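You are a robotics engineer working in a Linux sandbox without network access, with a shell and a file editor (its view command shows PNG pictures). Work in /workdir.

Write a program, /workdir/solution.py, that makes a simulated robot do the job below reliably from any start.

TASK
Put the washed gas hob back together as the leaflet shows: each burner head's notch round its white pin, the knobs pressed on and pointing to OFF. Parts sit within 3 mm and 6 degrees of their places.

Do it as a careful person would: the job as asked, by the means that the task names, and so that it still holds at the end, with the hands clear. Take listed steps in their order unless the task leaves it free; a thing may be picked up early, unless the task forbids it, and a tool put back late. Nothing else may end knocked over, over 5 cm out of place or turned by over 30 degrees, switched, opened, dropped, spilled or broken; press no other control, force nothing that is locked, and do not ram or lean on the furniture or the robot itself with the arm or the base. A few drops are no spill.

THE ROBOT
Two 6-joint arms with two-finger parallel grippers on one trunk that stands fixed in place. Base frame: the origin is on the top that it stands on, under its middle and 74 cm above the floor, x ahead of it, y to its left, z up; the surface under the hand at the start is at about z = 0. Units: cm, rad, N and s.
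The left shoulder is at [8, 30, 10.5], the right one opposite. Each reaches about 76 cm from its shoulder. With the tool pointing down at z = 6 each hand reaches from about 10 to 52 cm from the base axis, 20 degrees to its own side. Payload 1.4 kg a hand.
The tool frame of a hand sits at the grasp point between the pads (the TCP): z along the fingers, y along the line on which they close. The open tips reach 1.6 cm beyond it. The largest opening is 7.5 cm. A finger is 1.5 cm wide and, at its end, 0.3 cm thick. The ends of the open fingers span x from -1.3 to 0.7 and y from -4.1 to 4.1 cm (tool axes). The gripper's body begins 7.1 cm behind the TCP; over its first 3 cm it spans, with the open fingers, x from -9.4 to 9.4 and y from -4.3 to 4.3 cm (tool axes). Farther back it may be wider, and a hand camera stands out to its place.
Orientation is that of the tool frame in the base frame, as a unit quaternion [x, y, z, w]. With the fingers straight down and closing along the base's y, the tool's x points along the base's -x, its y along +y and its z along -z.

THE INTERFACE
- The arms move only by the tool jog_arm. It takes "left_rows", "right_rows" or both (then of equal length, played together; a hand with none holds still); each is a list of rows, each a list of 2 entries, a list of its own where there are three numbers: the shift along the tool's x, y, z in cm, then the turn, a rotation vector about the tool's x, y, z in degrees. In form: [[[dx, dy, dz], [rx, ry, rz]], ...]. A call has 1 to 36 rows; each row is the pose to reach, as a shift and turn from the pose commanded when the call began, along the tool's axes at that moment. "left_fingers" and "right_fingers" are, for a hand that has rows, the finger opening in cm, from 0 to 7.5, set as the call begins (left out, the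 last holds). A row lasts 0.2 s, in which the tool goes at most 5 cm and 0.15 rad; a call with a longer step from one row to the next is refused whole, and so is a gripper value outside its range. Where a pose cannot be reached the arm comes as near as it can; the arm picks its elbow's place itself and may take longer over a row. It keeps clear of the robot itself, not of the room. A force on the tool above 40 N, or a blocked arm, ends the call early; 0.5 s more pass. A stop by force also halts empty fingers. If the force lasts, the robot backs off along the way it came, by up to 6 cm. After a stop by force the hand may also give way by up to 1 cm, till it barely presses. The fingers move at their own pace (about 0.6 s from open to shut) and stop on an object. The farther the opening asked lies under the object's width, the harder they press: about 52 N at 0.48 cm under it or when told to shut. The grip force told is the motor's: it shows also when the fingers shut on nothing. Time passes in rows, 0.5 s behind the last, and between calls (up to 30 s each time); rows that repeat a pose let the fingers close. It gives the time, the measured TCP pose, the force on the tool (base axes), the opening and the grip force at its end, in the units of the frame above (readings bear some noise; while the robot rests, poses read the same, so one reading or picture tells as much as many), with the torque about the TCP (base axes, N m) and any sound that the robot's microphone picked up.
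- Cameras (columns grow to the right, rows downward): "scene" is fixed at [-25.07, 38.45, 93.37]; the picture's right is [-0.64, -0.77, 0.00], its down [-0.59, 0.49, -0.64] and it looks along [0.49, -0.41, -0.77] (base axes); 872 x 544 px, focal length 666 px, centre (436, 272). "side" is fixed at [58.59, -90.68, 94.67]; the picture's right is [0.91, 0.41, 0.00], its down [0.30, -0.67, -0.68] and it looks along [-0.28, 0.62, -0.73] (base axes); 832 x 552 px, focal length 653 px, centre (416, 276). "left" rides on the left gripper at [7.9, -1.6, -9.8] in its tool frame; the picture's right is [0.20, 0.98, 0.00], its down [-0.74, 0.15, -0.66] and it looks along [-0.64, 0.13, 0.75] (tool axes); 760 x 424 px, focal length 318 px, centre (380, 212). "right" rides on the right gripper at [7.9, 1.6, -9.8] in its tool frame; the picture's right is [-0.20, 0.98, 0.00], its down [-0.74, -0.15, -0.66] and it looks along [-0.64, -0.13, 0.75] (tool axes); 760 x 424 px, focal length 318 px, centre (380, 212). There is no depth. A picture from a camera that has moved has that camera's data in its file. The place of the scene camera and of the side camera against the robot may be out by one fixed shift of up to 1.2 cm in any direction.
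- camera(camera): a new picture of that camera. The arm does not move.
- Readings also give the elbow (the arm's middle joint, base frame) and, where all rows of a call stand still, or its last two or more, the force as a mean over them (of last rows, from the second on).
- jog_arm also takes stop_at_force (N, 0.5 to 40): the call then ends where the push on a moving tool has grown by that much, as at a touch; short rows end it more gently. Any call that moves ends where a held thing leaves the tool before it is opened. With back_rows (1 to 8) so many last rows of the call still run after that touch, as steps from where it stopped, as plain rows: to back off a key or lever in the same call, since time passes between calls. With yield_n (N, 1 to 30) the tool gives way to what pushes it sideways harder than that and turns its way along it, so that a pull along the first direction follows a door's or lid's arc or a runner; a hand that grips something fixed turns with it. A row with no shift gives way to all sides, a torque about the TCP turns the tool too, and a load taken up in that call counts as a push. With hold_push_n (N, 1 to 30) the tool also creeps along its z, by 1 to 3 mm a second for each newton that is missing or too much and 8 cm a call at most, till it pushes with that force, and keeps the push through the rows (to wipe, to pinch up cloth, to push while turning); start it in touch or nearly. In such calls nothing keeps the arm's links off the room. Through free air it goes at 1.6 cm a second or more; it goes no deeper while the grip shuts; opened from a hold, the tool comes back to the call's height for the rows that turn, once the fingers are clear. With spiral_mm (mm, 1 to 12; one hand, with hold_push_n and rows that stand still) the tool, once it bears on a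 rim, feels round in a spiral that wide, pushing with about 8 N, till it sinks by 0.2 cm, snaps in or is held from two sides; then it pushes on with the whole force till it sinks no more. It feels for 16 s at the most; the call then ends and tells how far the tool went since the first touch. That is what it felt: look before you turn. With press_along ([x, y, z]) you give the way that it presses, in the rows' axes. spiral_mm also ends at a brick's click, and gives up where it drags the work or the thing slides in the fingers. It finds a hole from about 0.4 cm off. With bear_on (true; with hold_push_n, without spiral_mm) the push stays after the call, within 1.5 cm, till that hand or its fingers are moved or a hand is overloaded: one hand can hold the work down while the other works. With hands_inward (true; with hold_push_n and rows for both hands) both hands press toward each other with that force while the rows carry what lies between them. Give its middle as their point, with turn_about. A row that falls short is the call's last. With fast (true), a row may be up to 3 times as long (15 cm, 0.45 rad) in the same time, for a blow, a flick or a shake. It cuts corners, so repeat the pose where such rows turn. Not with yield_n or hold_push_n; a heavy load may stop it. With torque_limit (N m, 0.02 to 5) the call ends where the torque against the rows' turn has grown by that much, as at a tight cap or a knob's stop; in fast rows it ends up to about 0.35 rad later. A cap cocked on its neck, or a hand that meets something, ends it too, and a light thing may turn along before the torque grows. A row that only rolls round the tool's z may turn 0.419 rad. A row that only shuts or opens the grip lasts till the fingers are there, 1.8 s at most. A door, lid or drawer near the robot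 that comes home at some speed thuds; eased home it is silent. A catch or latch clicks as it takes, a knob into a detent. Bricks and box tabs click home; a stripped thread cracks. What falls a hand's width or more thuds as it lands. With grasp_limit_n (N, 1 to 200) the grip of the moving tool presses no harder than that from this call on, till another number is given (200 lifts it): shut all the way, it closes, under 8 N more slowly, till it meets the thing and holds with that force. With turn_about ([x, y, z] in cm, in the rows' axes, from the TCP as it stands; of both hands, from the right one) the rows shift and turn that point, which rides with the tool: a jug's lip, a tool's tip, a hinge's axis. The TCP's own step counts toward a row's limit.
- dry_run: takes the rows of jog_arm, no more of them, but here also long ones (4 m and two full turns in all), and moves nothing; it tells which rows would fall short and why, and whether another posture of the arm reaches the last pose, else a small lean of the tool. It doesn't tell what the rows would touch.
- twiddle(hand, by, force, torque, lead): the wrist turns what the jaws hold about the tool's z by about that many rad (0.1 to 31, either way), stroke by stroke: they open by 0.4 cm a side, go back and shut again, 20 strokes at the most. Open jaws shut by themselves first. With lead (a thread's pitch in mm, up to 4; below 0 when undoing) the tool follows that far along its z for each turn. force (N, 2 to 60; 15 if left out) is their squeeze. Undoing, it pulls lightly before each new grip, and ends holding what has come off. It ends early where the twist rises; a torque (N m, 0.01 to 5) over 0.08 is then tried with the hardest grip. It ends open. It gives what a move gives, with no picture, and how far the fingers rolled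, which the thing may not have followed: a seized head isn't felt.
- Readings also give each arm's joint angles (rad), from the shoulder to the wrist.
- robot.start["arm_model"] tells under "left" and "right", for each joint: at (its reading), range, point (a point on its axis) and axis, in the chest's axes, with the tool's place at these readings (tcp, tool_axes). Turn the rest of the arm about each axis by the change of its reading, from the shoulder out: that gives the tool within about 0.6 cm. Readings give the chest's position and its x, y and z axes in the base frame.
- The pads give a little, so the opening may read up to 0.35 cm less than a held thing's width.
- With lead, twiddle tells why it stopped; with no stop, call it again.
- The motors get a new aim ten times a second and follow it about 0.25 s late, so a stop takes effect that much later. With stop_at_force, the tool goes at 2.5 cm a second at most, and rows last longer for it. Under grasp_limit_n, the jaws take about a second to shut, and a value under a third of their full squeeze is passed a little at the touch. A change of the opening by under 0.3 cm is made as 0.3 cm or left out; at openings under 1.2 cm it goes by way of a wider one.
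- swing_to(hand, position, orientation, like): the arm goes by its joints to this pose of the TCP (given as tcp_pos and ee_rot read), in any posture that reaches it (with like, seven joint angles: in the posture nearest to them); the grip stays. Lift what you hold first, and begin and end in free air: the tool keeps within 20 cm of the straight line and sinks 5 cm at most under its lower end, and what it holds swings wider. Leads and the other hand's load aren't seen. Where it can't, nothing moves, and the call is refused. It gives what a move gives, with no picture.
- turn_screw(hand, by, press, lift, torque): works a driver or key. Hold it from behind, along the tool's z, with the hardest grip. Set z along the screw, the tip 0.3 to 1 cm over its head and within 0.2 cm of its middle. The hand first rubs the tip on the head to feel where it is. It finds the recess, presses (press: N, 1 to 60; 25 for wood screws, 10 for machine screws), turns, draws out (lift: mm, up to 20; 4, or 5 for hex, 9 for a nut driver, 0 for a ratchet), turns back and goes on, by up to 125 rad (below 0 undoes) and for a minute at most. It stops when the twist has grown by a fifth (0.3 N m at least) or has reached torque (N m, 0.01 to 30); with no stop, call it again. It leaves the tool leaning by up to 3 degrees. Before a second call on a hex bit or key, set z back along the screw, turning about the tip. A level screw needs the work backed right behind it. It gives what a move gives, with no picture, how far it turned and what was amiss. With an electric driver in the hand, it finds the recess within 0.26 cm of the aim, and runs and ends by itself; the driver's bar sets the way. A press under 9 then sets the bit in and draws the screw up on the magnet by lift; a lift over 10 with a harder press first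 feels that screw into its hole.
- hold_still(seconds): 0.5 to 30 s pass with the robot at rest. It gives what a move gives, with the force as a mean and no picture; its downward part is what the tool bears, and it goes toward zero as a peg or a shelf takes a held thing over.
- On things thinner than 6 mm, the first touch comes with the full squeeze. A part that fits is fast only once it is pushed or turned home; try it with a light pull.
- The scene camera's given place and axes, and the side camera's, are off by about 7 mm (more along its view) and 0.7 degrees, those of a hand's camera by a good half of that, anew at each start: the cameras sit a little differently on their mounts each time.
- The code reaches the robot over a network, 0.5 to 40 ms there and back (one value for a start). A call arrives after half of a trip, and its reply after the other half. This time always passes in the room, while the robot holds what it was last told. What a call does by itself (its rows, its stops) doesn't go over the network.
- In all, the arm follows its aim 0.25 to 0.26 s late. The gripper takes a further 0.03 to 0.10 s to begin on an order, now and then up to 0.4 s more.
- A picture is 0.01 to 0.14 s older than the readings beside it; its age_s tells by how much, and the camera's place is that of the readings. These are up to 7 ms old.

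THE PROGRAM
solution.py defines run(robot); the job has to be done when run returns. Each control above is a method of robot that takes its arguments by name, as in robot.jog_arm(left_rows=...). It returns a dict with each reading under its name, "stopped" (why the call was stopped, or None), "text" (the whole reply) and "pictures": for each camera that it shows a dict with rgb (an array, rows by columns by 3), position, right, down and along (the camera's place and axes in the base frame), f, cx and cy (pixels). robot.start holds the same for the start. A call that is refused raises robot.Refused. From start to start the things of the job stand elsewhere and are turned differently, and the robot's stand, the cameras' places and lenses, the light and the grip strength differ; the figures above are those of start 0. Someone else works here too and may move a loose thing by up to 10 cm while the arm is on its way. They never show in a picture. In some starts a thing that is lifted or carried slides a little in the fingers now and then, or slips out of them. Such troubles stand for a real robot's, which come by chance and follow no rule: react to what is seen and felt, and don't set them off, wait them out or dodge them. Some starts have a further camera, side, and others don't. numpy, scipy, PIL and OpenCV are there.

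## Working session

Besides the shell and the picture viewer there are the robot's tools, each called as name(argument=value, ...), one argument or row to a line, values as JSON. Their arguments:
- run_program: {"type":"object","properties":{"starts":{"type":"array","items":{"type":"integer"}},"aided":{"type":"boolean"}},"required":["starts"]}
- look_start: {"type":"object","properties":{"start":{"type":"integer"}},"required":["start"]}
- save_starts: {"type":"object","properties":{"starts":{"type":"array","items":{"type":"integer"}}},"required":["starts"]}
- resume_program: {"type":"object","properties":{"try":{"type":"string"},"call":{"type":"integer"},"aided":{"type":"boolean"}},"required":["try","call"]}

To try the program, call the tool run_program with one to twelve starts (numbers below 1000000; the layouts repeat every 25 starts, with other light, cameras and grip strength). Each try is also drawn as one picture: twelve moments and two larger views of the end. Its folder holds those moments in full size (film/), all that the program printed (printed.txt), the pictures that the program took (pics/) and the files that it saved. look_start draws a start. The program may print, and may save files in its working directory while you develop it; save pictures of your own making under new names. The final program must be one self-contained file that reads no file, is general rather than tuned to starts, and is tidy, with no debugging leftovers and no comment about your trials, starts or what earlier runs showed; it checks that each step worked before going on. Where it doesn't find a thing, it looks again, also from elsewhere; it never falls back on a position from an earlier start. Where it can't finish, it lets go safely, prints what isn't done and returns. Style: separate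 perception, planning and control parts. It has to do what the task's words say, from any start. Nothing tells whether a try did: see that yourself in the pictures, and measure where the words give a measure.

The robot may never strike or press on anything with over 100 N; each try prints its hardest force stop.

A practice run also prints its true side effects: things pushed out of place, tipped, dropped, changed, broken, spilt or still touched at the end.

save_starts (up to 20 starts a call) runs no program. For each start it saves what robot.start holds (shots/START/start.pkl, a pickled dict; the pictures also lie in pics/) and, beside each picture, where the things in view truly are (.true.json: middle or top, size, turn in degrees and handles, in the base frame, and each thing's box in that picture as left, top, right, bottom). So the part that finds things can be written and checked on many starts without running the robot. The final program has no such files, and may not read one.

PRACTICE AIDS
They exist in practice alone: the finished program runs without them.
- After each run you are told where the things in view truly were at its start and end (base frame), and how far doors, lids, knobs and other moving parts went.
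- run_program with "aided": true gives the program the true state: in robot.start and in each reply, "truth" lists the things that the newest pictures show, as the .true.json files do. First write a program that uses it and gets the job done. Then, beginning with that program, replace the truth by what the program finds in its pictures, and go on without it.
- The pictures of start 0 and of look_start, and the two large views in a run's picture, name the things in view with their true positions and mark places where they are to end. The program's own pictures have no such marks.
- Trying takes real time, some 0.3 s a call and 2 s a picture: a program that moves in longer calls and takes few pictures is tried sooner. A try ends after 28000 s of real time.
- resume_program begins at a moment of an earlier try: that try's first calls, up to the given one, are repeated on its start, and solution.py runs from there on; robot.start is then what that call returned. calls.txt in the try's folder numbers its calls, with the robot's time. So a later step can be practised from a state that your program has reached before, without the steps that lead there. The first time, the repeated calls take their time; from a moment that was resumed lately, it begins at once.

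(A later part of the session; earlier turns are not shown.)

View /tmp/a.png

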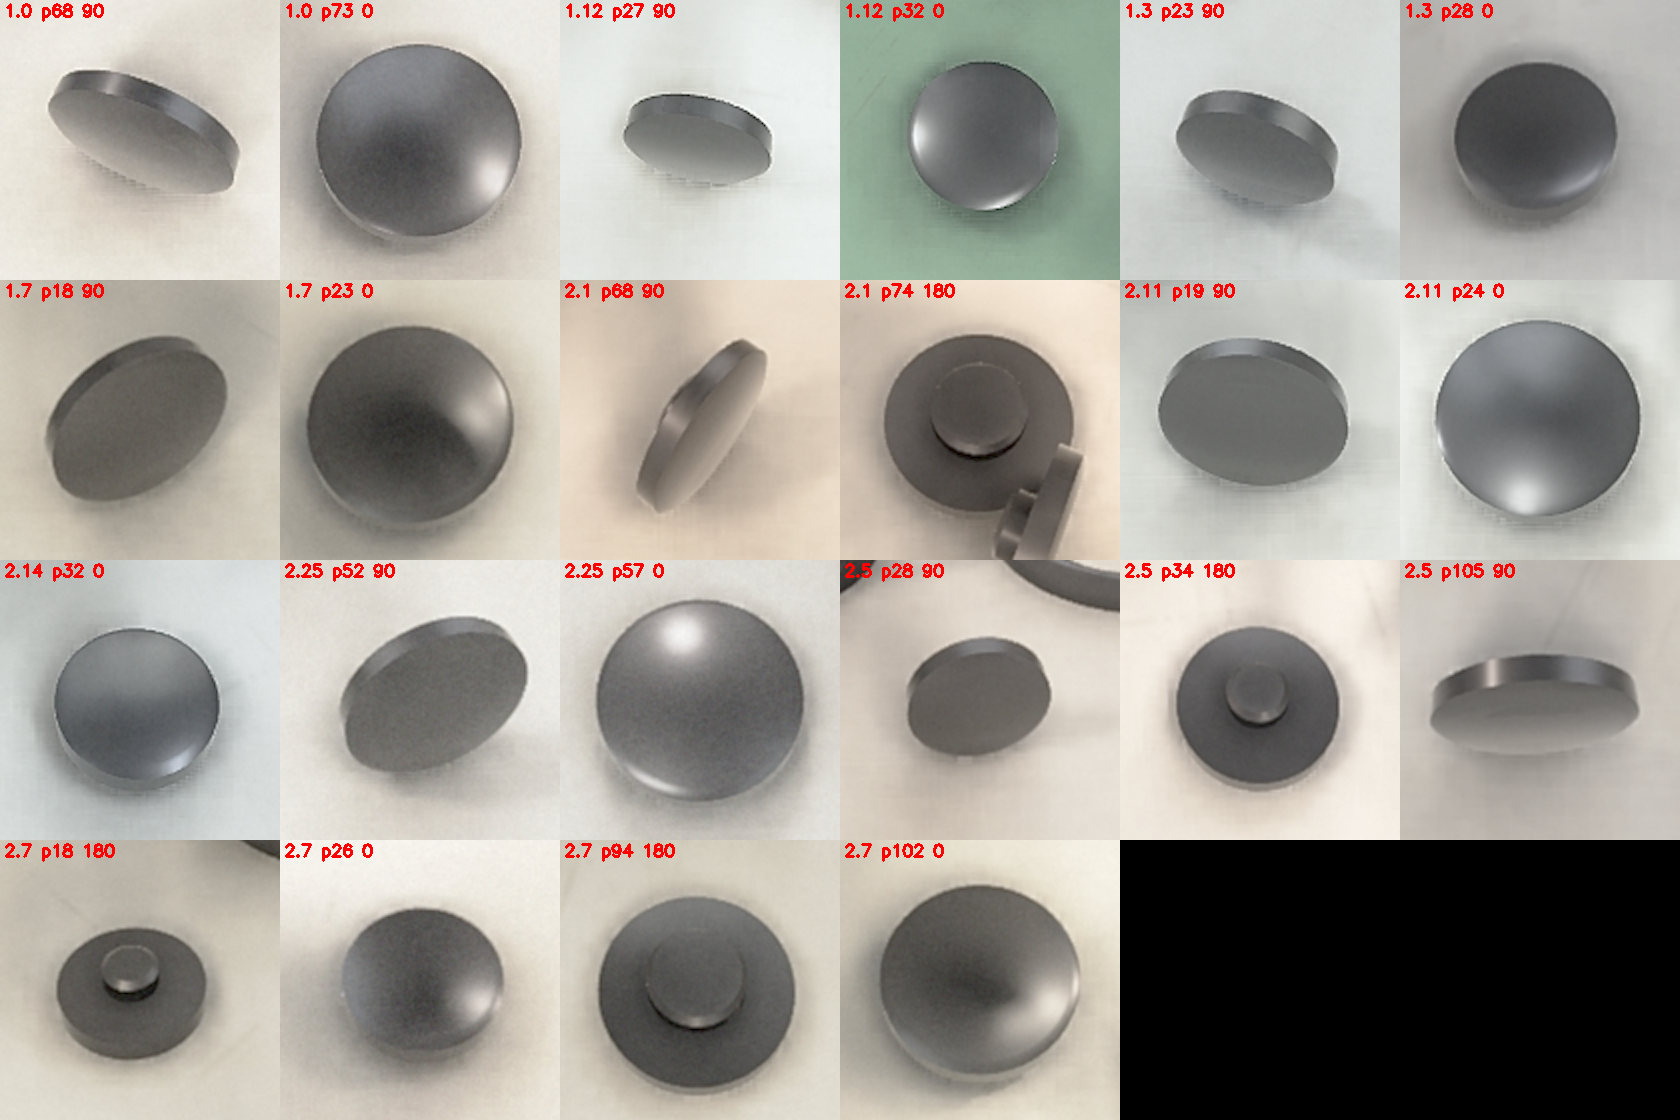

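```bash
cd /workdir/dev; ls; wc -l p*_*.py; cat build.py; cat p1_geom.py p2_models.py
```

```text
an1.py
an2.py
an3.py
an4.py
bak
build.py
bundle.py
c1.py
c1b.py
c2.py
cases.pkl
d1.py
d2.py
d3.py
dbg.py
dims.pkl
dims2.pkl
dims2a.pkl
dv.py
e1.py
ed.py
ex1.py
ex2.py
ex3.py
ex4.py
f1.py
finger.pkl
g1.py
g10.py
g2.py
g3.py
g4.py
g5.py
g6.py
g7.py
g8.py
g9.py
gf.py
gm.py
h1.py
h2.py
hobs.pkl
k1.py
k2.py
k3.py
k4.py
k5.py
k6.py
k7.py
kin.py
lib.py
m1.py
m2.py
mont.py
only.py
ov.py
p1_geom.py
p2_models.py
p3_fit.py
p4_kin.py
p5_map.py
p6_scene.py
p7_plan.py
p8_control.py
p9_job.py
py
replay.py
rv.py
s1.py
s10.py
s11.py
s12.py
s13.py
s14.py
s15.py
s16.py
s17.py
s18.py
s19.py
s2.py
s20.py
s21.py
s22.py
s23.py
s24.py
s25.py
s26.py
s27.py
s28.py
s3.py
s4.py
s5.py
s6.py
s7.py
s8.py
s9.py
sc.pkl
sc.py
sc2.py
sm
snap.py
t1.py
tl2.py
topple.py
tr
v1.py
w1.py
x1.py
x2.py
x3.py
   236 p1_geom.py
   194 p2_models.py
   221 p3_fit.py
   158 p4_kin.py
   312 p5_map.py
   264 p6_scene.py
   419 p7_plan.py
   168 p8_control.py
   446 p9_job.py
  2418 total
import glob,sys
src=''.join(open(f).read().rstrip('\n')+'\n\n\n' for f in sorted(glob.glob('/workdir/dev/p[0-9]*_*.py')))
src=src.rstrip('\n')+'\n'
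for extra in sys.argv[1:]: src+='\n\n'+open('/workdir/dev/'+extra).read()
open('/workdir/solution.py','w').write(src); compile(src,'solution.py','exec'); print(len(src.splitlines()),'lines')
import contextlib
import copy
import functools
import itertools

import cv2
import numpy as np
from scipy.linalg import block_diag
from scipy.sparse.csgraph import dijkstra
from scipy.spatial import ConvexHull
from scipy.spatial.transform import Rotation

# ======================================================================================
# Geometry: poses are 4x4 matrices, lengths are in cm
# ======================================================================================

UP = np.array([0.0, 0.0, 1.0])
rad = np.radians


def pose(position=(0, 0, 0), rotation=None):
    T = np.eye(4)
    T[:3, 3] = position
    if rotation is not None:
        T[:3, :3] = rotation
    return T


def turn(vector):
    return cv2.Rodrigues(np.asarray(vector, float))[0]


def turn_vector(R):
    return Rotation.from_matrix(R[:3, :3]).as_rotvec()


def flat(x, y, z=0.0, yaw=0.0):
    """An upright pose."""
    return pose((x, y, z), turn((0, 0, yaw)))


def inv(T):
    return pose(-T[:3, :3].T @ T[:3, 3], T[:3, :3].T)


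def apply(T, points):
    return np.asarray(points, float) @ T[:3, :3].T + T[:3, 3]


def shifted(T, shift):
    return pose(T[:3, 3] + shift, T[:3, :3])


def yaw_of(T):
    return np.arctan2(T[1, 0] - T[0, 1], T[0, 0] + T[1, 1])


def tilt_of(T):
    return np.arccos(np.clip(T[2, 2], -1, 1))


def wrap(angle, period=2 * np.pi):
    return (angle + period / 2) % period - period / 2


def norm(v):
    return np.linalg.norm(v, axis=-1)


def unit(v):
    return v / (norm(v)[..., None] + 1e-12)


def twist(T):
    return np.r_[T[:3, 3], turn_vector(T)]


def from_twist(v):
    return pose(v[:3], turn(v[3:]))


class Tube:
    """An upright cylinder, hollow if it has an inner radius."""

    def __init__(self, radius, z0, z1, inner=0.0, at=(0.0, 0.0)):
        self.radius, self.z0, self.z1, self.inner, self.at = radius, z0, z1, inner, np.array(at, float)
        self.bounds = np.r_[self.at - radius, z0], np.r_[self.at + radius, z1]

    def entry(self, origin, rays, shrink):
        """Ray parameter at which each ray enters the solid (inf where it misses)."""
        o, d = origin[:2] - self.at, rays[:, :2]
        a, b = (d * d).sum(1) + 1e-12, d @ o

        def span(r):
            square = b * b - a * (o @ o - r * r)
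            root = np.sqrt(np.maximum(square, 0))
            return (-b - root) / a, (-b + root) / a, square > 0

        dz = np.where(np.abs(rays[:, 2]) < 1e-9, 1e-9, rays[:, 2])
        ta, tb = (self.z0 + shrink - origin[2]) / dz, (self.z1 - shrink - origin[2]) / dz
        near, far, hit = span(self.radius - shrink)
        near = np.maximum(np.maximum(near, np.minimum(ta, tb)), 0)
        far = np.minimum(far, np.maximum(ta, tb))
        if self.inner:
            near_in, far_in, hit_in = span(self.inner + shrink)
            near = np.where(hit_in & (near >= near_in) & (near < far_in), far_in, near)
        return np.where(hit & (near < far), near, np.inf)

    def distance(self, points):
        r, z = norm(points[..., :2] - self.at), points[..., 2]
        across = np.maximum(r - self.radius, self.inner - r) if self.inner else r - self.radius
        along = np.maximum(z - self.z1, self.z0 - z)
        return np.where((across > 0) & (along > 0), np.hypot(across, along), np.maximum(across, along))


class Rod:
    """Everything within a radius of a line segment."""

    def __init__(self, a, b, radius):
        self.a, self.span, self.radius = np.asarray(a, float), np.subtract(b, a), radius
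        self.bounds = np.minimum(a, b) - radius, np.maximum(a, b) + radius

    def entry(self, origin, rays, shrink):
        """Where each ray passes closest to the rod's axis, if it goes through the rod."""
        squares, offset = (rays * rays).sum(1), self.a - origin

        def across(v):
            return v - rays * ((rays @ v) / squares)[:, None]

        a, b = across(offset), across(self.span)
        s = np.clip(-(a * b).sum(1) / ((b * b).sum(1) + 1e-9), 0, 1)[:, None]
        t = ((offset + s * self.span) * rays).sum(1) / squares
        return np.where((norm(a + s * b) < self.radius - shrink) & (t > 0), t, np.inf)

    def distance(self, points):
        s = np.clip((points - self.a) @ self.span / (self.span @ self.span + 1e-9), 0, 1)
        return norm(points - self.a - s[..., None] * self.span) - self.radius


class Block:
    """The convex hull of some corners."""

    def __init__(self, corners):
        self.corners = np.asarray(corners, float)
        self.planes = np.unique(ConvexHull(self.corners).equations.round(5), axis=0)
        self.bounds = self.corners.min(0), self.corners.max(0)

    @classmethod
    def box(cls, xs, ys, zs, T=np.eye(4)):
        return cls(apply(T, [(x, y, z) for x in xs for y in ys for z in zs]))

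    def entry(self, origin, rays, shrink):
        rate = rays @ self.planes[:, :3].T
        rate = np.where(np.abs(rate) < 1e-9, 1e-9, rate)
        t = -(self.planes[:, :3] @ origin + self.planes[:, 3] + shrink) / rate
        near = np.maximum(np.where(rate < 0, t, -np.inf).max(1), 0)
        far = np.where(rate > 0, t, np.inf).min(1)
        return np.where(near < far, near, np.inf)

    def distance(self, points):
        return (points @ self.planes[:, :3].T + self.planes[:, 3]).max(-1)


class Shape:
    """A rigid thing: the solids it is made of and samples of the edges that show in a picture.

    Each sample has a point, a tangent, a direction towards its brighter side (or zero) and a tag.
    """

    def __init__(self, solids=(), dark=False):
        self.dark = dark
        self.solids, self.limbs, self.tags = list(solids), [], []
        self.samples = np.zeros((0, 10))

    def _tag(self, tag):
        if tag not in self.tags:
            self.tags.append(tag)
        return self.tags.index(tag)

    def numbers(self, tags):
        return [i for i, tag in enumerate(self.tags) if tag in tags]

    def _add(self, points, tangents, bright, tag):
        rows = np.c_[points, tangents, bright, np.full(len(points), self._tag(tag))]
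        self.samples = np.r_[self.samples, rows]

    def circle(self, radius, z, count, at=(0, 0), bright=0, tag="outline", gap=0.0):
        """bright: +1 if brighter outside, -1 if inside; gap: half the angle left out round +x."""
        a = gap + (np.arange(count) + 0.5) / count * 2 * (np.pi - gap)
        out = np.c_[np.cos(a), np.sin(a), 0 * a]
        self._add(radius * out + (*at, z), np.cross(UP, out), bright * out, tag)

    def line(self, a, b, count, bright=(0, 0, 0), tag="outline", T=np.eye(4)):
        a, b = apply(T, [a, b])
        s = (np.arange(count)[:, None] + 0.5) / count
        self._add(a + s * (b - a), np.tile(unit(b - a), (count, 1)), np.tile(T[:3, :3] @ bright, (count, 1)), tag)

    def limb(self, radius, z0, z1, count, at=(0, 0), bright=0, tag="outline"):
        """The two lines along which an upright cylinder turns away from the viewer."""
        self.limbs.append((radius, z0, z1, count, np.array(at, float), bright, self._tag(tag)))

    def spigot(self, radius, length):
        """A peg underneath. From above it is in the shade, so its edges count only from below or edge-on."""
        self.solids.append(Tube(radius, 0, length))
        self.circle(radius, 0, 20, tag="spigot")
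        self.limb(radius, 0, length, 3, tag="spigot")

    def edges(self, eye):
        rows = [self.samples]
        for radius, z0, z1, count, at, bright, tag in self.limbs:
            d = eye[:2] - at
            z = z0 + (np.arange(count) + 0.5) / count * (z1 - z0)
            for sign in (-1, 1):
                a = np.arctan2(d[1], d[0]) + sign * np.arccos(min(1.0, radius / (norm(d) + 1e-9)))
                out = np.array([np.cos(a), np.sin(a), 0])
                row = np.tile(np.r_[at + radius * out[:2], 0, UP, bright * out, tag], (count, 1))
                row[:, 2] = z
                rows.append(row)
        rows = np.concatenate(rows)
        return rows[(eye[2] < 0.25 * norm(eye)) | ~np.isin(rows[:, 9], self.numbers(["spigot"]))]

    def entry(self, T, origin, rays, shrink=0.03):
        origin, rays = apply(inv(T), origin), rays @ T[:3, :3]
        return np.min([solid.entry(origin, rays, shrink) for solid in self.solids], axis=0)

    def distance(self, T, points):
        """From each point to the shape; beyond a hand's width it is only a lower bound."""
        points = apply(inv(T), points)
        low, high = np.min([s.bounds[0] for s in self.solids], 0), np.max([s.bounds[1] for s in self.solids], 0)
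        distance = np.maximum(low - points, points - high).max(-1)
        near = distance < 9
        if near.any():
            distance[near] = np.min([solid.distance(points[near]) for solid in self.solids], axis=0)
        return distance


# ======================================================================================
# What the things look like
# ======================================================================================
# The hob's frame lies in the middle of its top, x towards the back (where OFF is), y to the left.
# A part's frame lies under its middle; x is a head's notch, a knob's mark or a support's prong.

HOB_TOP = 5.0
HOB_HALF = (12.35, 18.85)
BURNERS = {"large": (3.59, 9.5), "small": (3.59, -9.5)}
SPINDLES = [(-8.715, 6.0), (-8.715, -6.0)]
DOTS = [(x + dx, y + dy, r) for x, y in SPINDLES for dx, dy, r in ((0.21, 2.87, 0.42), (-2.135, 1.93, 0.236))]
TABLE_FRONT, TABLE_SIDE, WALL_AT = -39.0, 57.0, 35.6
FLANGE, FLANGE_TOP = 3.05, 0.44
CUP_TOP = 2.33
RING_TOP = 1.79
SPINDLE_TOP = 1.4
HEAD_BOTTOM, HEAD_TOP = 1.17, 2.57
CAP_BOTTOM, CAP_RIM = 0.645, 1.31
KNOB_BASE, KNOB_TOP = 1.28, 2.91
FINGER_TIP = 1.27
FINGER_LEVELS = [(FINGER_TIP, -0.52, 0.66, 0, 0.26), (-1.425, -2.62, 0.68, 0, 0.745), (-5.3, -6.49, 0.7, 0.36, 2.353)]


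def hob_shape():
    shape, (hx, hy), z = Shape(), HOB_HALF, -0.16
    shape.solids.append(Block.box((-hx, hx), (-hy, hy), (-HOB_TOP, z)))
    for s in (1, -1):
        shape.line((s * hx, 0.5 - hy, z), (s * hx, hy - 0.5, z), 36, tag="rounded")
        shape.line((0.5 - hx, s * hy, z), (hx - 0.5, s * hy, z), 24, tag="rounded")
    for at, outer, inner, pin in ((BURNERS["large"], 1.944, 1.43, 2.48), (BURNERS["small"], 1.345, 0.827, 1.88)):
        pin = (at[0] - pin, at[1])
        shape.solids += [Tube(FLANGE, 0, FLANGE_TOP, at=at), Tube(outer, 0, CUP_TOP, inner, at), Tube(0.246, 0, 2.9, at=pin)]
        shape.circle(FLANGE, 0, 36, at, tag="flange")
        shape.circle(FLANGE, FLANGE_TOP, 36, at, tag="flange")
        shape.circle(outer, CUP_TOP, 28, at, tag="cup")
        shape.circle(inner, CUP_TOP, 28, at, bright=1, tag="cup")
        shape.limb(outer, FLANGE_TOP, CUP_TOP, 5, at, tag="cup")
        shape.limb(0.246, FLANGE_TOP, 2.8, 6, pin, tag="pin")
    for at in SPINDLES:
        shape.solids.append(Tube(0.29, 0, SPINDLE_TOP - 0.12, at=at))
        shape.limb(0.29, 0.1, SPINDLE_TOP - 0.2, 7, at, 1, "spindle")
        shape.circle(0.29, 0, 8, at, 1, "spindle")
    for x, y, radius in DOTS:
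        shape.circle(radius, 0.01, 14, (x, y), 1, "dot")
    return shape


def ring_shape():
    shape = Shape(dark=True)
    shape.solids += [Tube(5.82, 0, RING_TOP, 5.56), Tube(5.92, 0, 0.05, 3.16), Tube(5.7, 0, 0.28, 3.16)]
    shape.circle(5.92, 0, 64)
    shape.circle(3.16, 0, 56)
    shape.circle(3.16, 0.28, 56)
    shape.circle(5.82, RING_TOP, 64, tag="rim")
    shape.circle(5.56, RING_TOP, 96, bright=1, tag="lip")
    shape.circle(5.465, 0.28, 48, bright=-1, tag="floor")
    shape.limb(5.874, 0.2, 1.6, 3)
    return shape


def support_shape():
    shape = Shape(dark=True)
    inner, outer, hoop, post, end, tip, half, under, top = 6.085, 6.9, 1.1, 6.185, 6.86, 2.02, 0.38, 4.985, 6.07
    shape.solids.append(Tube(outer, 0.03, hoop, inner))
    for radius in (inner, outer):
        for z in (0.03, hoop):
            shape.circle(radius, z, 56)
    for k in range(4):
        T = flat(0, 0, 0, k * np.pi / 2)
        shape.solids += [Block.box((tip, end), (-half, half), (under, top), T),
                         Block.box((post, end), (-half, half), (0.03, top), T)]
        for y in (-half, half):
            for a, b, count in (((tip, top), (end, top), 7), ((tip, under), (post, under), 6), ((tip, under), (tip, top), 1),
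                                ((end, hoop), (end, top), 6), ((post, hoop), (post, under), 6)):
                shape.line((a[0], y, a[1]), (b[0], y, b[1]), count, tag="prong", T=T)
        for x, z in ((tip, under), (tip, top), (end, top)):
            shape.line((x, -half, z), (x, half, z), 1, tag="prong", T=T)
    return shape


def knob_shape():
    shape = Shape(dark=True)
    length, half, ridge, mark = 1.615, 0.565, 2.79, (0.174, 1.469, 0.164)
    shape.solids += [Tube(1.79, 0, 0.2), Tube(1.69, 0, KNOB_BASE),
                     Block.box((-length, length), (-half, half), (KNOB_BASE, ridge))]
    shape.circle(1.79, 0, 40)
    shape.circle(1.69, KNOB_BASE, 40)
    shape.limb(1.71, 0.1, KNOB_BASE, 4)
    for s in (1, -1):
        shape.line((0.2 - length, s * half, ridge), (length - 0.2, s * half, ridge), 10, tag="bar")
        shape.line((s * length, 0.15 - half, ridge), (s * length, half - 0.15, ridge), 3, tag="bar")
        for y in (0.445, -0.445):
            shape.line((s * 1.635, y, 1.9), (s * 1.635, y, ridge), 4, tag="bar")
        shape.line((mark[0], s * mark[2], KNOB_TOP), (mark[1], s * mark[2], KNOB_TOP), 6, (0, -s, 0), "mark")
        shape.line((mark[s < 0], -mark[2], KNOB_TOP), (mark[s < 0], mark[2], KNOB_TOP), 2, (s, 0, 0), "mark")
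    return shape


def cap_shape(radius, spigot):
    shape = Shape(dark=True)
    shape.solids.append(Tube(radius, CAP_BOTTOM, CAP_RIM))
    shape.spigot(spigot, CAP_BOTTOM)
    shape.circle(radius, CAP_BOTTOM, 56, tag="skirt")
    shape.circle(radius, CAP_RIM, 56, tag="rim")
    shape.limb(radius, CAP_BOTTOM, CAP_RIM, 2)
    return shape


def head_shape(radius, recess, spigot, notch, first_slot):
    shape, floor = Shape(), 1.66
    shape.slots = np.linspace(first_slot, 2 * np.pi - first_slot, 19)
    shape.solids += [Tube(radius, HEAD_BOTTOM, HEAD_TOP, recess), Tube(radius, HEAD_BOTTOM, floor)]
    shape.spigot(spigot, HEAD_BOTTOM)
    shape.circle(radius, HEAD_BOTTOM, 40, gap=notch)
    shape.limb(radius, HEAD_BOTTOM, HEAD_TOP, 4)
    shape.circle(recess, HEAD_TOP, 28, tag="recess")
    shape.circle(0.487, 1.8, 14, bright=1, tag="dot")
    for a in (shape.slots[1:] + shape.slots[:-1]) / 2:
        shape.line((radius, -0.15, HEAD_TOP), (radius, 0.15, HEAD_TOP), 2, T=flat(0, 0, 0, a))
    for s in (1, -1):
        for a in shape.slots:
            T = flat(0, 0, 0, a)
            shape.line((radius - 0.3, s * 0.08, HEAD_TOP), (radius - 0.05, s * 0.08, HEAD_TOP), 1, (0, s, 0), "slot", T)
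            shape.line((radius, s * 0.08, HEAD_TOP - 0.55), (radius, s * 0.08, HEAD_TOP - 0.2), 1, (0, s, 0), "slot", T)
        shape.line((radius - 0.85, 0, HEAD_TOP), (radius - 0.05, 0, HEAD_TOP), 4, tag="notch", T=flat(0, 0, 0, s * notch))
    shape.line((radius - 0.9, -0.3, HEAD_TOP), (radius - 0.9, 0.3, HEAD_TOP), 4, tag="notch")
    return shape


def finger_shape(sign):
    """One finger of a shut gripper, in the tool's frame."""
    shape = Shape(dark=True)
    levels = [np.array([(x, sign * y, z) for x in (back, front) for y in (inner, outer)])
              for z, back, front, inner, outer in FINGER_LEVELS]
    for lower, upper in zip(levels, levels[1:]):
        shape.solids.append(Block(np.r_[lower, upper]))
        for a, b in zip(lower, upper):
            shape.line(a, b, 12)
    for i, j in ((0, 1), (2, 3), (0, 2), (1, 3)):
        shape.line(levels[0][i], levels[0][j], 2)
    shape.solids.append(Block.box((-8, 0.85), (sign * 0.2, sign * 2.5), (-9, -5.2)))
    return shape


class Kind:
    """A kind of thing. `period` is the turn after which it is the same again (0 if it is round).

    `circles` are what it is first spotted by: (radius, z of the near half, z of the far half, bright side).
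    `face` is a circle (radius, z) on its top, where its colour is read.
    `topples` are the tilts, in degrees, at which it may come to lie after a fall.
    """

    def __init__(self, name, shape, height, period, weight, circles, face, topples=()):
        self.name, self.family, self.shape, self.weight = name, name.split()[-1], shape, weight
        self.radius, self.height, self.period, self.circles, self.face = circles[0][0], height, period, circles, face
        self.topples, self.waist = topples, np.mean(circles[0][1:3]) * UP

    def lying(self, R):
        """The pose in which it is turned by R and touches the ground, with its waist above the origin."""
        return pose((*-(R @ self.waist)[:2], -(self.shape.samples[:, :3] @ R[2]).min()), R)


def head_kind(size, weight, radius, recess, *details):
    return Kind(size + " burner head", head_shape(radius, recess, *details), HEAD_TOP, 2 * np.pi, weight,
                [(radius, HEAD_BOTTOM, HEAD_TOP, 1), (recess, HEAD_TOP, HEAD_TOP, 1)], (recess + 0.4, HEAD_TOP), (37, 90, 180))


def cap_kind(size, weight, radius, spigot):
    return Kind(size + " burner cap", cap_shape(radius, spigot), 1.5, 0, weight,
                [(radius, CAP_BOTTOM - 0.2, CAP_RIM, 1)], (radius - 0.6, CAP_RIM), (90, 180))


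FINGERS = {sign: finger_shape(sign) for sign in (1, -1)}
PALM = Shape([Block.box((-9, 0.8), (-6.5, 6.5), (-12, -6.5))])
MAST = Shape([Tube(5.0, 0, 5), Rod((0, 0, 5), (-1, 0, 10), 3.6), Rod((-1, 0, 8), (-16, 0, 57), 2.2),
              Rod((-16, 0, 57), (-15, 0, 70), 2.4), Rod((-13, -4, 69), (-13, 4, 69), 4.8)])
SLOPES = [Block([(x, y, z) for y in ends for x, z in ((12.5, -5), (36, -5), (36, 22), (29, 22))])
          for ends in ((-150, 150), (-31, 29), (64, 150), (-150, -63))]
BACKDROP = Shape(SLOPES[:1])
STANDS = Shape([*SLOPES[1:], Block.box((-17, 36), (80, 150), (-5, 15))])  # the leaflets and the next table's tall things
WALL = Shape([Block.box((WALL_AT, 60), (-150, 150), (-5, 90)), Block.box((WALL_AT - 2.3, 60), (-150, 150), (9, 13))])
HOB = Kind("hob", hob_shape(), CUP_TOP, 2 * np.pi, 0, [(FLANGE, 0, FLANGE_TOP, 1)], (2.5, FLANGE_TOP))
RING = Kind("spill ring", ring_shape(), RING_TOP, 0, 1.1, [(5.9, 0, 1.7, 1), (3.16, 0.28, 0, -1)], (4.5, 0.28))
SUPPORT = Kind("pan support", support_shape(), 6.15, np.pi / 2, 4.7, [(6.9, 0, 1.1, 1), (6.1, 1.1, 0, -1)], (6.5, 0.6))
KNOB = Kind("knob", knob_shape(), KNOB_TOP, 2 * np.pi, 0.2, [(1.75, 0, KNOB_BASE, 1)], (1.2, KNOB_BASE), (92, 127, 180))
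HEADS = {"large": head_kind("large", 1.2, 2.9, 1.638, 1.35, rad(11.9), rad(28.9)),
         "small": head_kind("small", 0.7, 2.3, 1.035, 0.75, rad(17.25), rad(33.7))}
CAPS = {"large": cap_kind("large", 1.6, 2.9, 1.5), "small": cap_kind("small", 0.9, 2.3, 0.9)}
ROUND_TAGS = ("outline", "rim", "skirt", "lip", "floor", "recess", "dot", "spigot")
TURNED_TAGS = ("prong", "bar", "mark", "slot", "notch")
TOPPLED = rad(25)
KINDS = [RING, *HEADS.values(), *CAPS.values(), SUPPORT, KNOB]
```

```bash
cd /workdir/dev; cat p3_fit.py p4_kin.py
```

```text
# ======================================================================================
# Perception: fitting shapes to pictures
# ======================================================================================

SHARP = 11  # pixels to the cm from which fine details, such as a head's notch and slots, can be told apart


class View:
    """One picture. Poses called `seen` are in its camera's frame (right, down, along)."""

    BORDER = 90

    def __init__(self, picture):
        self.owner, self.wobble = None, np.r_[[0.02] * 3, [rad(0.03)] * 3]
        self.rgb = np.ascontiguousarray(picture["rgb"], np.uint8)
        self.grey = self.rgb[..., 1:3].mean(2, dtype=np.float32)
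        self.f = float(picture["f"])
        self.centre = np.array([picture["cx"], picture["cy"]], float) - 0.5
        axes = np.c_[picture["right"], picture["down"], picture["along"]]
        self.told = pose(picture["position"], Rotation.from_matrix(axes).as_matrix())
        self.size = np.array(self.grey.shape[::-1])
        self.blockers, self.layers = [], {}

    def place(self, errors):
        """The camera's pose, given the errors of its owner."""
        return self.told @ from_twist(errors) if len(errors) else self.told

    def pinned(self, camera):
        """The same view, with its camera's pose taken as known."""
        view = View.__new__(View)
        view.__dict__.update(self.__dict__, owner=None, told=camera, wobble=np.full(6, 1e-4))
        return view

    def pixels(self, points):
        return self.f * points[..., :2] / np.maximum(points[..., 2:], 1e-3) + self.centre

    def rays(self, pixels):
        return np.c_[(pixels - self.centre) / self.f, np.ones(len(pixels))]

    def inside(self, pixels, margin=2):
        return np.all((pixels > margin) & (pixels < self.size - 1 - margin), axis=-1)

    def read(self, pixels, image=None):
        grid = np.asarray(pixels, np.float32).reshape(len(pixels), -1, 2)
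        image = self.grey if image is None else image
        values = cv2.remap(image, grid, None, cv2.INTER_LINEAR, borderMode=cv2.BORDER_REPLICATE)
        return values.reshape(pixels.shape[:-1] + image.shape[2:]).astype(np.float32)

    def layer(self, sector):
        """Where edges lie that get brighter towards one of 16 directions; from 16 on, of either sign. It has a border."""
        if sector not in self.layers:
            smooth, level = cv2.GaussianBlur(self.grey, (0, 0), 1.0), cv2.blur(self.grey, (9, 9)) + 30
            gx, gy = (cv2.Sobel(smooth, cv2.CV_32F, *d, ksize=3) / (4 * level) for d in ((1, 0), (0, 1)))
            size = np.hypot(gx, gy) + 1e-6
            facing = (gx * np.cos(sector * np.pi / 8) + gy * np.sin(sector * np.pi / 8)) / size
            layer = (np.abs(facing) if sector >= 16 else np.maximum(facing, 0)) ** 8 * np.minimum(size / 0.12, 1)
            layer = cv2.dilate(layer.astype(np.float32), cv2.getStructuringElement(cv2.MORPH_ELLIPSE, (5, 5)))
            self.layers[sector] = np.pad((255 * cv2.GaussianBlur(layer, (0, 0), 1.25)).astype(np.uint8), self.BORDER)
        return self.layers[sector]

    def in_sight(self, points, others=()):
        """Which of these points are in the picture and hidden by nothing that is known."""
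        clear = (points[:, 2] > 1) & self.inside(self.pixels(points))
        for shape, seen in list(self.blockers) + list(others):
            if clear.any():
                clear[clear] = shape.entry(seen, np.zeros(3), points[clear]) > 0.999
        return clear


class Edges:
    """The edge samples of a shape that a view should show.

    Of a dark shape only the outline counts, and from close by its "rim", "spigot" and an inner wall's "lip" and "floor".
    From close by, a "rounded" edge counts only as an outline, and a "skirt" may be brighter than its own shadow.
    """

    def __init__(self, view, shape, seen, others=(), tags=None):
        rows = shape.edges(inv(seen)[:3, 3])
        index = np.arange(len(rows))
        if tags is not None:
            index = index[np.isin(rows[:, 9], shape.numbers(tags))]
        points = apply(seen, rows[index, :3])
        index = index[shape.entry(seen, np.zeros(3), points) > 0.999]
        self.view, self.shape = view, shape
        self._take(rows, index, seen)
        if len(index):
            covered = [np.isfinite(shape.entry(seen, np.zeros(3), view.rays(self.at + s * self.normal), 0.0))
                       for s in (-2.0, 2.0)]
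            outward = covered[0].astype(int) - covered[1]
            sharp = view.f >= SHARP * apply(seen, self.points)[:, 2]
            if shape.dark:
                sign = np.where(self.sign == 0, outward, self.sign)
                bright = sign * self.turned * ~(sharp & self.tagged("skirt"))
                rows[index, 6:9] = bright[:, None] * np.cross(rows[index, 3:6], self.sight)
                facing = (unit(self.points[:, :2]) * self.sight[:, :2]).sum(1)
                wall = sharp & (facing > 0.1) & ((facing < 0.55) | self.tagged("floor"))
                index = index[np.where(self.tagged("lip", "floor"), wall, (sign != 0) | sharp & self.tagged("rim", "spigot"))]
            else:
                index = index[(outward != 0) | ~(sharp & self.tagged("rounded"))]
            self._take(rows, index, seen)
        self.total = len(index)
        points = apply(seen, self.points)
        clear = view.in_sight(points, others)
        for s in (-2.5, 2.5):
            beside = view.rays(self.at + s * self.normal) * points[:, 2:]
            clear &= view.in_sight(beside, others)
        self._take(rows, index[clear], seen)

    def _take(self, rows, index, seen):
        self.index, self.points, self.tag = index, rows[index, :3], rows[index, 9].astype(int)
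        tangents, bright = rows[index, 3:6], rows[index, 6:9]
        self.at = self.project(seen)
        along = unit(self.view.pixels(apply(seen, self.points + 0.01 * tangents)) - self.at)
        self.normal = np.c_[along[:, 1], -along[:, 0]]
        self.sight = unit(self.points - inv(seen)[:3, 3])

        def side(direction):
            moved = self.view.pixels(apply(seen, self.points + 0.01 * direction)) - self.at
            return np.sign((moved * self.normal).sum(1).round(6))

        self.sign, self.turned = side(bright), side(np.cross(tangents, self.sight))

    def tagged(self, *tags):
        return np.isin(self.tag, self.shape.numbers(tags))

    def project(self, seen):
        return self.view.pixels(apply(seen, self.points))

    def measure(self, reach):
        """Finds for each sample the likeliest edge within `reach` pixels along its normal."""
        count = len(self.at)
        self.found, self.strength = self.at.copy(), np.zeros(count)
        if not count:
            return self
        steps = np.arange(-reach - 1.5, reach + 1.6, 0.5)
        tangent = np.c_[-self.normal[:, 1], self.normal[:, 0]]
        line = self.at[:, None] + steps[:, None] * self.normal[:, None]
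        profile = sum(self.view.read(line + s * tangent[:, None]) for s in (-1.2, -0.4, 0.4, 1.2)) / 4
        low, high, steps = profile[:, :-4], profile[:, 4:], steps[2:-2]
        slope = (high - low + profile[:, 3:-1] - profile[:, 1:-3]) / 2
        level = (high + low).mean(1, keepdims=True) / 2 + 30
        slope = np.where(self.sign[:, None] == 0, np.abs(slope), slope * self.sign[:, None]) / level
        left, mid, right = slope[:, :-2], slope[:, 1:-1], slope[:, 2:]
        peak = (mid >= left) & (mid > right) & (mid > 0.02)
        merit = peak * np.sqrt(np.abs(mid)) * np.exp(-0.5 * (steps[1:-1] / reach) ** 2)
        row, best = np.arange(count), merit.argmax(1)
        a, b, c = left[row, best], mid[row, best], right[row, best]
        offset = steps[1:-1][best] + 0.25 * np.clip((a - c) / (a - 2 * b + c - 1e-9), -1, 1)
        self.found = self.at + offset[:, None] * self.normal
        self.strength = peak[row, best] * np.clip(b / 0.12, 0, 1)
        return self

    def misfit(self, seen):
        return ((self.project(seen) - self.found) * self.normal).sum(1)

    def agreement(self, tolerance=1.0):
        """Per sample, from 0 to 1: how well an edge lies where it should."""
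        error = ((self.at - self.found) * self.normal).sum(1)
        return self.strength * np.exp(-0.5 * (error / tolerance) ** 2)


class Target:
    """A shape in a view, whose pose there is a function of the unknowns of a fit."""

    def __init__(self, view, shape, seen, others=None, tags=None):
        self.view, self.shape, self.seen, self.tags = view, shape, seen, tags
        self.others = others or (lambda x: ())

    def edges(self, x):
        return Edges(self.view, self.shape, self.seen(x), self.others(x), self.tags)


class Fit:
    """Adjusts unknowns, each zero give or take its `spread`, till the targets' edges lie on the pictures'."""

    NOISE = 0.7

    def __init__(self, targets, spread, start=None, reaches=(6, 4, 3, 2, 2)):
        prior = np.diag(1 / np.asarray(spread, float) ** 2)
        x = np.zeros(len(prior)) if start is None else np.array(start, float)
        info = prior
        for reach in reaches:
            edges = [target.edges(x).measure(reach) for target in targets]
            for scale in (reach / 2, reach / 3, reach / 4):
                info, pull = prior.copy(), prior @ x
                for target, e in zip(targets, edges):
                    error = e.misfit(target.seen(x))
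                    slopes = np.array([e.misfit(target.seen(x + h)) - error for h in 1e-4 * np.eye(len(x))]) / 1e-4
                    weight = e.strength / (1 + (error / scale) ** 2) ** 2 / max(self.NOISE, reach / 3) ** 2
                    info += (slopes * weight) @ slopes.T
                    pull += (slopes * weight) @ error
                x = x - np.linalg.solve(info, pull)
        self.x, self.covariance = x, np.linalg.inv(info)
        self.edges = [target.edges(x).measure(2) for target in targets]
        agreement = np.concatenate([e.agreement() for e in self.edges])
        self.count = len(agreement)
        self.shown = self.count / max(1, sum(e.total for e in self.edges))
        faint = np.concatenate([e.shape.dark & (e.sign == 0) for e in self.edges])
        self.score = agreement.sum() / (np.where(faint, agreement, 1).sum() + 3)

    def merit(self):
        return self.score - 0.002 * self.x @ self.x


def best_shift(edges, reach):
    """The shift in the picture, of up to `reach` pixels, that lays the most samples on edges like theirs.

    Gives the shift and the share of the samples that it lays well.
    """
    view, reach = edges[0].view, min(int(reach), View.BORDER)
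    at, normal, sign = (np.concatenate([getattr(e, name) for e in edges]) for name in ("at", "normal", "sign"))
    heading = np.arctan2(normal[:, 1], normal[:, 0]) + np.pi * (sign < 0)
    sectors = np.round(heading / (np.pi / 8)).astype(int) % np.where(sign == 0, 8, 16) + 16 * (sign == 0)
    v, u = np.mgrid[-reach:reach + 1, -reach:reach + 1]
    total = np.zeros(u.shape, np.float32)
    for sector, (left, top) in zip(sectors, np.round(at).astype(int) + View.BORDER - reach):
        total += view.layer(sector)[top:top + len(u), left:left + len(u)]
    best = (total * (1 - 0.15 * (u * u + v * v) / reach ** 2)).argmax()
    return np.array([u.flat[best], v.flat[best]], float), total.flat[best] / 255 / (len(at) + 3)


# ======================================================================================
# The arms' kinematics
# ======================================================================================

DOWN = np.diag([-1.0, 1.0, -1.0])


def turns(axis, angles):
    """Rotation matrices about a coordinate axis, one for each angle."""
    angles = np.asarray(angles, float)
    i, j = (axis + 1) % 3, (axis + 2) % 3
    R = np.zeros(angles.shape + (3, 3))
    R[..., axis, axis] = 1
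    R[..., i, i] = R[..., j, j] = np.cos(angles)
    R[..., j, i] = np.sin(angles)
    R[..., i, j] = -R[..., j, i]
    return R


def poses(positions, rotations):
    T = np.zeros(np.broadcast_shapes(positions.shape[:-1], rotations.shape[:-2]) + (4, 4))
    T[..., :3, :3], T[..., :3, 3], T[..., 3, 3] = rotations, positions, 1
    return T


def tool_axes(heading, lean):
    """The fingers point down and lean towards `heading`; the camera is on the other side."""
    return turns(2, heading) @ turns(1, -np.asarray(lean)) @ DOWN


def carried(T, spheres):
    """Where spheres (x, y, z, radius) in the tool's frame are, for each tool pose."""
    return T[..., None, :3, 3] + spheres[:, :3] @ np.swapaxes(T[..., :3, :3], -1, -2)


def link_spheres(links):
    """Places and radii of spheres at the middle and the end of each link."""
    return (np.stack([a + s * (b - a) for a, b, _ in links for s in (0.5, 1)], -2),
            np.repeat([radius for *_, radius in links], 2))


class Arm:
    """Joints, in this order: azimuth, shoulder, elbow, wrist pitch, wrist yaw, roll. All methods take arrays."""

    SHOULDER, UPPER, FORE, WRIST, HAND = (2.0, 0, 10.5), (0, 0, 26.4), (24.5, 0, 6.0), (7.4, 0, 0), (4.4, 0, 16.63)
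    TOOL = np.array([[0.0, 0, 1], [0, 1, 0], [-1, 0, 0]])
    HAND_RODS = [((-2, 0, -12), (9, 0, -12.5), 3.6), ((-4, -4, -8.5), (-4, 4, -8.5), 4.5),
                 ((-2.5, 4, -5), (0, 3.9, 0), 2.2), ((-2.5, -4, -5), (0, -3.9, 0), 2.2)]
    STIFFNESS = np.array([8000, 8000, 8000, 1000, 1000, 1000])  # N cm per rad
    USUAL_ERRORS = np.r_[rad([0, 0.9, 0.3, 0, 0, 0]), 0.4, 0, -0.2, rad([0, -1.0])]
    ERROR_SPREADS = np.r_[rad([0.6, 0.7, 0.8, 3, 2.5, 2.5]), 1.0, 0.8, 0.4, rad([0.4, 0.7])]
    READINGS = [0, 1, 3, 4, 5, 6]
    ZERO = np.array([0, 0, np.pi / 2, 0, np.pi / 2, 0])

    # The robot doesn't let these spheres on the right hand into these rods. The left arm is the mirror image.
    FINGER_GUARDS = np.array([(0.1, 0, 1, 1.3), (-1.5, -0.9, -2.3, 3), (-7.3, 0.7, -6.8, 3.1), (-0.2, 1.3, -5.3, 2)])
    SIDE_GUARDS = np.array([(-4.7, 5.9, -10.4, 0.2), (-8.9, 3.4, -5.5, 0.9), (-7.3, 1.5, -9.6, 3.2)])
    PALM_GUARDS = np.array([(10.5, 0, -10.3, -0.2), (8.5, 1.8, -11.3, 2.1), (-5, 1, -12, 5)])
    TURRET_RODS = [Rod((1.4, -2, 10.5), (3.2, 0.2, 9.4), 3.3), Rod((2.6, 0.3, 10.7), (1, 0.3, 12.5), 3.6)]
    UPPER_ROD = Rod((0.7, -0.8, 3.2), (-4.1, 0.3, 23), 3.6)
    FOOT_ROD, COLUMN_ROD = Rod((0, -7.2, 3.6), (0, 7.2, 3.6), 4), Rod((0, 0, 0), (0, 0, 9.6), 5.7)
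    MAST_RODS = [Rod((1.5, 0, 1.9), (-1.1, 0, 7.4), 3.9), Rod((1.4, 0, 4.6), (-8.1, 0, 33.4), 1.6)]

    def __init__(self, start, side):
        model = start["arm_model"][side]
        self.base = np.r_[np.add(model["point"][0], start["chest position"])[:2].round(1), 0]
        self.offsets, self.stand, self.ideal = np.zeros(6), np.eye(3), self
        mirror = np.sign(model["axis"][0][2])
        self.signs = np.array([mirror, 1, 1, 1, -mirror, mirror])
        ends = (np.array(model["range"])[self.READINGS].T - self.ZERO) * self.signs
        self.low, self.high = ends.min(0), ends.max(0)

    def erring(self, errors):
        """The arm as it truly is, given the errors of its six joints, of its place and of how upright it stands."""
        arm = copy.copy(self)
        arm.offsets, arm.base, arm.stand = errors[:6], self.base + errors[6:9], turn((*errors[9:], 0))
        return arm

    def joints(self, reading):
        return (np.array(reading)[self.READINGS] - self.ZERO) * self.signs

    def reading(self, q):
        return np.insert(q * self.signs + self.ZERO, 2, 0.0)

    def chain(self, q):
        """The tool's pose, the joints' places from shoulder to wrist, and the axes of the wrist's link."""
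        q = np.asarray(q, float) + self.offsets
        R = self.stand @ turns(2, q[..., 0])
        places = [self.base + R @ self.SHOULDER]
        for i, link in ((1, self.UPPER), (2, self.FORE), (3, self.WRIST)):
            R = R @ turns(1, q[..., i])
            places.append(places[-1] + R @ link)
        axes = R @ turns(2, q[..., 4]) @ turns(0, q[..., 5]) @ self.TOOL
        return poses(places[-1] + axes @ self.HAND, axes), places, R

    def tool(self, q):
        return self.chain(q)[0]

    def effort(self, q, point, lift):
        """How far beyond q the joints must be sent for a point in the tool's frame to bear an upright force."""
        heights = (self.tool(q[..., None, :] + 1e-4 * np.eye(7, 6)) @ (*point, 1))[..., 2]
        return np.asarray(lift)[..., None] * (heights[..., :6] - heights[..., 6:]) / 1e-4 / self.STIFFNESS

    def bend(self, out, up):
        """Shoulder and elbow that put the forearm's end so far from the shoulder, and the stretch then left."""
        upper, fore, span = self.UPPER[2], np.hypot(self.FORE[0], self.FORE[2]), np.hypot(out, up)
        bend = np.arccos(np.clip((span ** 2 - upper ** 2 - fore ** 2) / (2 * upper * fore), -1, 1))
        shoulder = np.arctan2(out, up) - np.arctan2(fore * np.sin(bend), upper + fore * np.cos(bend))
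        return shoulder, bend - np.arctan2(self.FORE[0], self.FORE[2]), upper + fore - span

    def solve(self, T):
        """The joints for tool poses, and by how many cm the arm could still stretch (below 0: out of reach)."""
        wrist = (T[..., :3, 3] - T[..., :3, :3] @ self.HAND - self.base) @ self.stand
        azimuth = np.arctan2(wrist[..., 1], wrist[..., 0])
        local = turns(2, -azimuth) @ self.stand.T @ T[..., :3, :3] @ self.TOOL.T
        pitch = wrap(np.arctan2(-local[..., 2, 0], local[..., 0, 0]) - np.pi / 2) + np.pi / 2
        yaw = np.arcsin(np.clip(local[..., 1, 0], -1, 1))
        roll = np.arctan2(-local[..., 1, 2], local[..., 1, 1])
        shoulder, elbow, stretch = self.bend(norm(wrist[..., :2]) - self.WRIST[0] * np.cos(pitch) - self.SHOULDER[0],
                                             wrist[..., 2] + self.WRIST[0] * np.sin(pitch) - self.SHOULDER[2])
        return np.stack([azimuth, shoulder, elbow, pitch - shoulder - elbow, yaw, roll], -1) - self.offsets, stretch

    def room(self, q):
        """How far the joints are from the nearest end of a range."""
        return np.minimum(q - self.low, self.high - q).min(-1)

    def links(self, q):
        """The arm down to the gripper's body, as rods: (one end, other end, radius)."""
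        T, (shoulder, elbow, fore, wrist), axes = self.chain(q)
        bend = elbow + turns(2, q[..., 0]) @ turns(1, q[..., 1] + q[..., 2]) @ (3.0, 0, 5.0)
        palm = T[..., :3, 3] + T[..., :3, :3] @ (-4.4, 0, -11.5)
        return [(shoulder, elbow, 3.9), (elbow, bend, 5.0), (bend, fore, 3.9), (fore, wrist, 4.6),
                (wrist, wrist + axes @ (0, 0, 5.5), 3.9), (wrist, palm, 4.8)]

    def leeway(self, q, opening, load):
        """How far the hand and its load, given as spheres, stay from where the robot is in its own way."""
        arm, mirror = self.ideal, (1, -np.sign(self.base[1]), 1)
        paired = np.r_[self.FINGER_GUARDS + (0, opening / 2, 0, 0), self.SIDE_GUARDS]
        spheres = np.r_[paired, paired * (1, -1, 1, 1), self.PALM_GUARDS * (*mirror, 1), load - (0, 0, 0, 1)]
        T, (shoulder, *_), _ = arm.chain(q)
        hand, turret = carried(T, spheres), turns(2, q[..., 0])
        near = [rod.distance((hand - arm.base) @ turret * mirror) for rod in self.TURRET_RODS]
        near.append(self.UPPER_ROD.distance((hand - shoulder[..., None, :]) @ turret @ turns(1, q[..., 1]) * mirror))
        links, radii = link_spheres(arm.links(q)[2:])
        points, other = np.concatenate([hand, links], -2), arm.base * (1, -1, 1)
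        fixed = [rod.distance(points) for rod in self.MAST_RODS] + [self.COLUMN_ROD.distance(points - other)]
        fixed += [self.FOOT_ROD.distance(points - base) for base in (arm.base, other)]
        return np.minimum((np.min(near, axis=0) - spheres[:, 3]).min(-1),
                          (np.min(fixed, axis=0) - np.r_[spheres[:, 3], radii + 0.5]).min(-1))

    def body(self, q, whole=True):
        """The arm as it hides things and stands in the way; if not whole, then only up to the elbow."""
        rods = [(self.base + 3 * UP, self.base + 9 * UP, 4.8)] + self.links(q)
        rods += [(*apply(self.tool(q), ends), radius) for *ends, radius in self.HAND_RODS]
        plate = Block.box((-3.9, 3.9), (-10.2, 10.2), (0, 0.6), pose(self.base))
        return Shape([plate] + [Rod(*rod) for rod in (rods if whole else rods[:2])])
```

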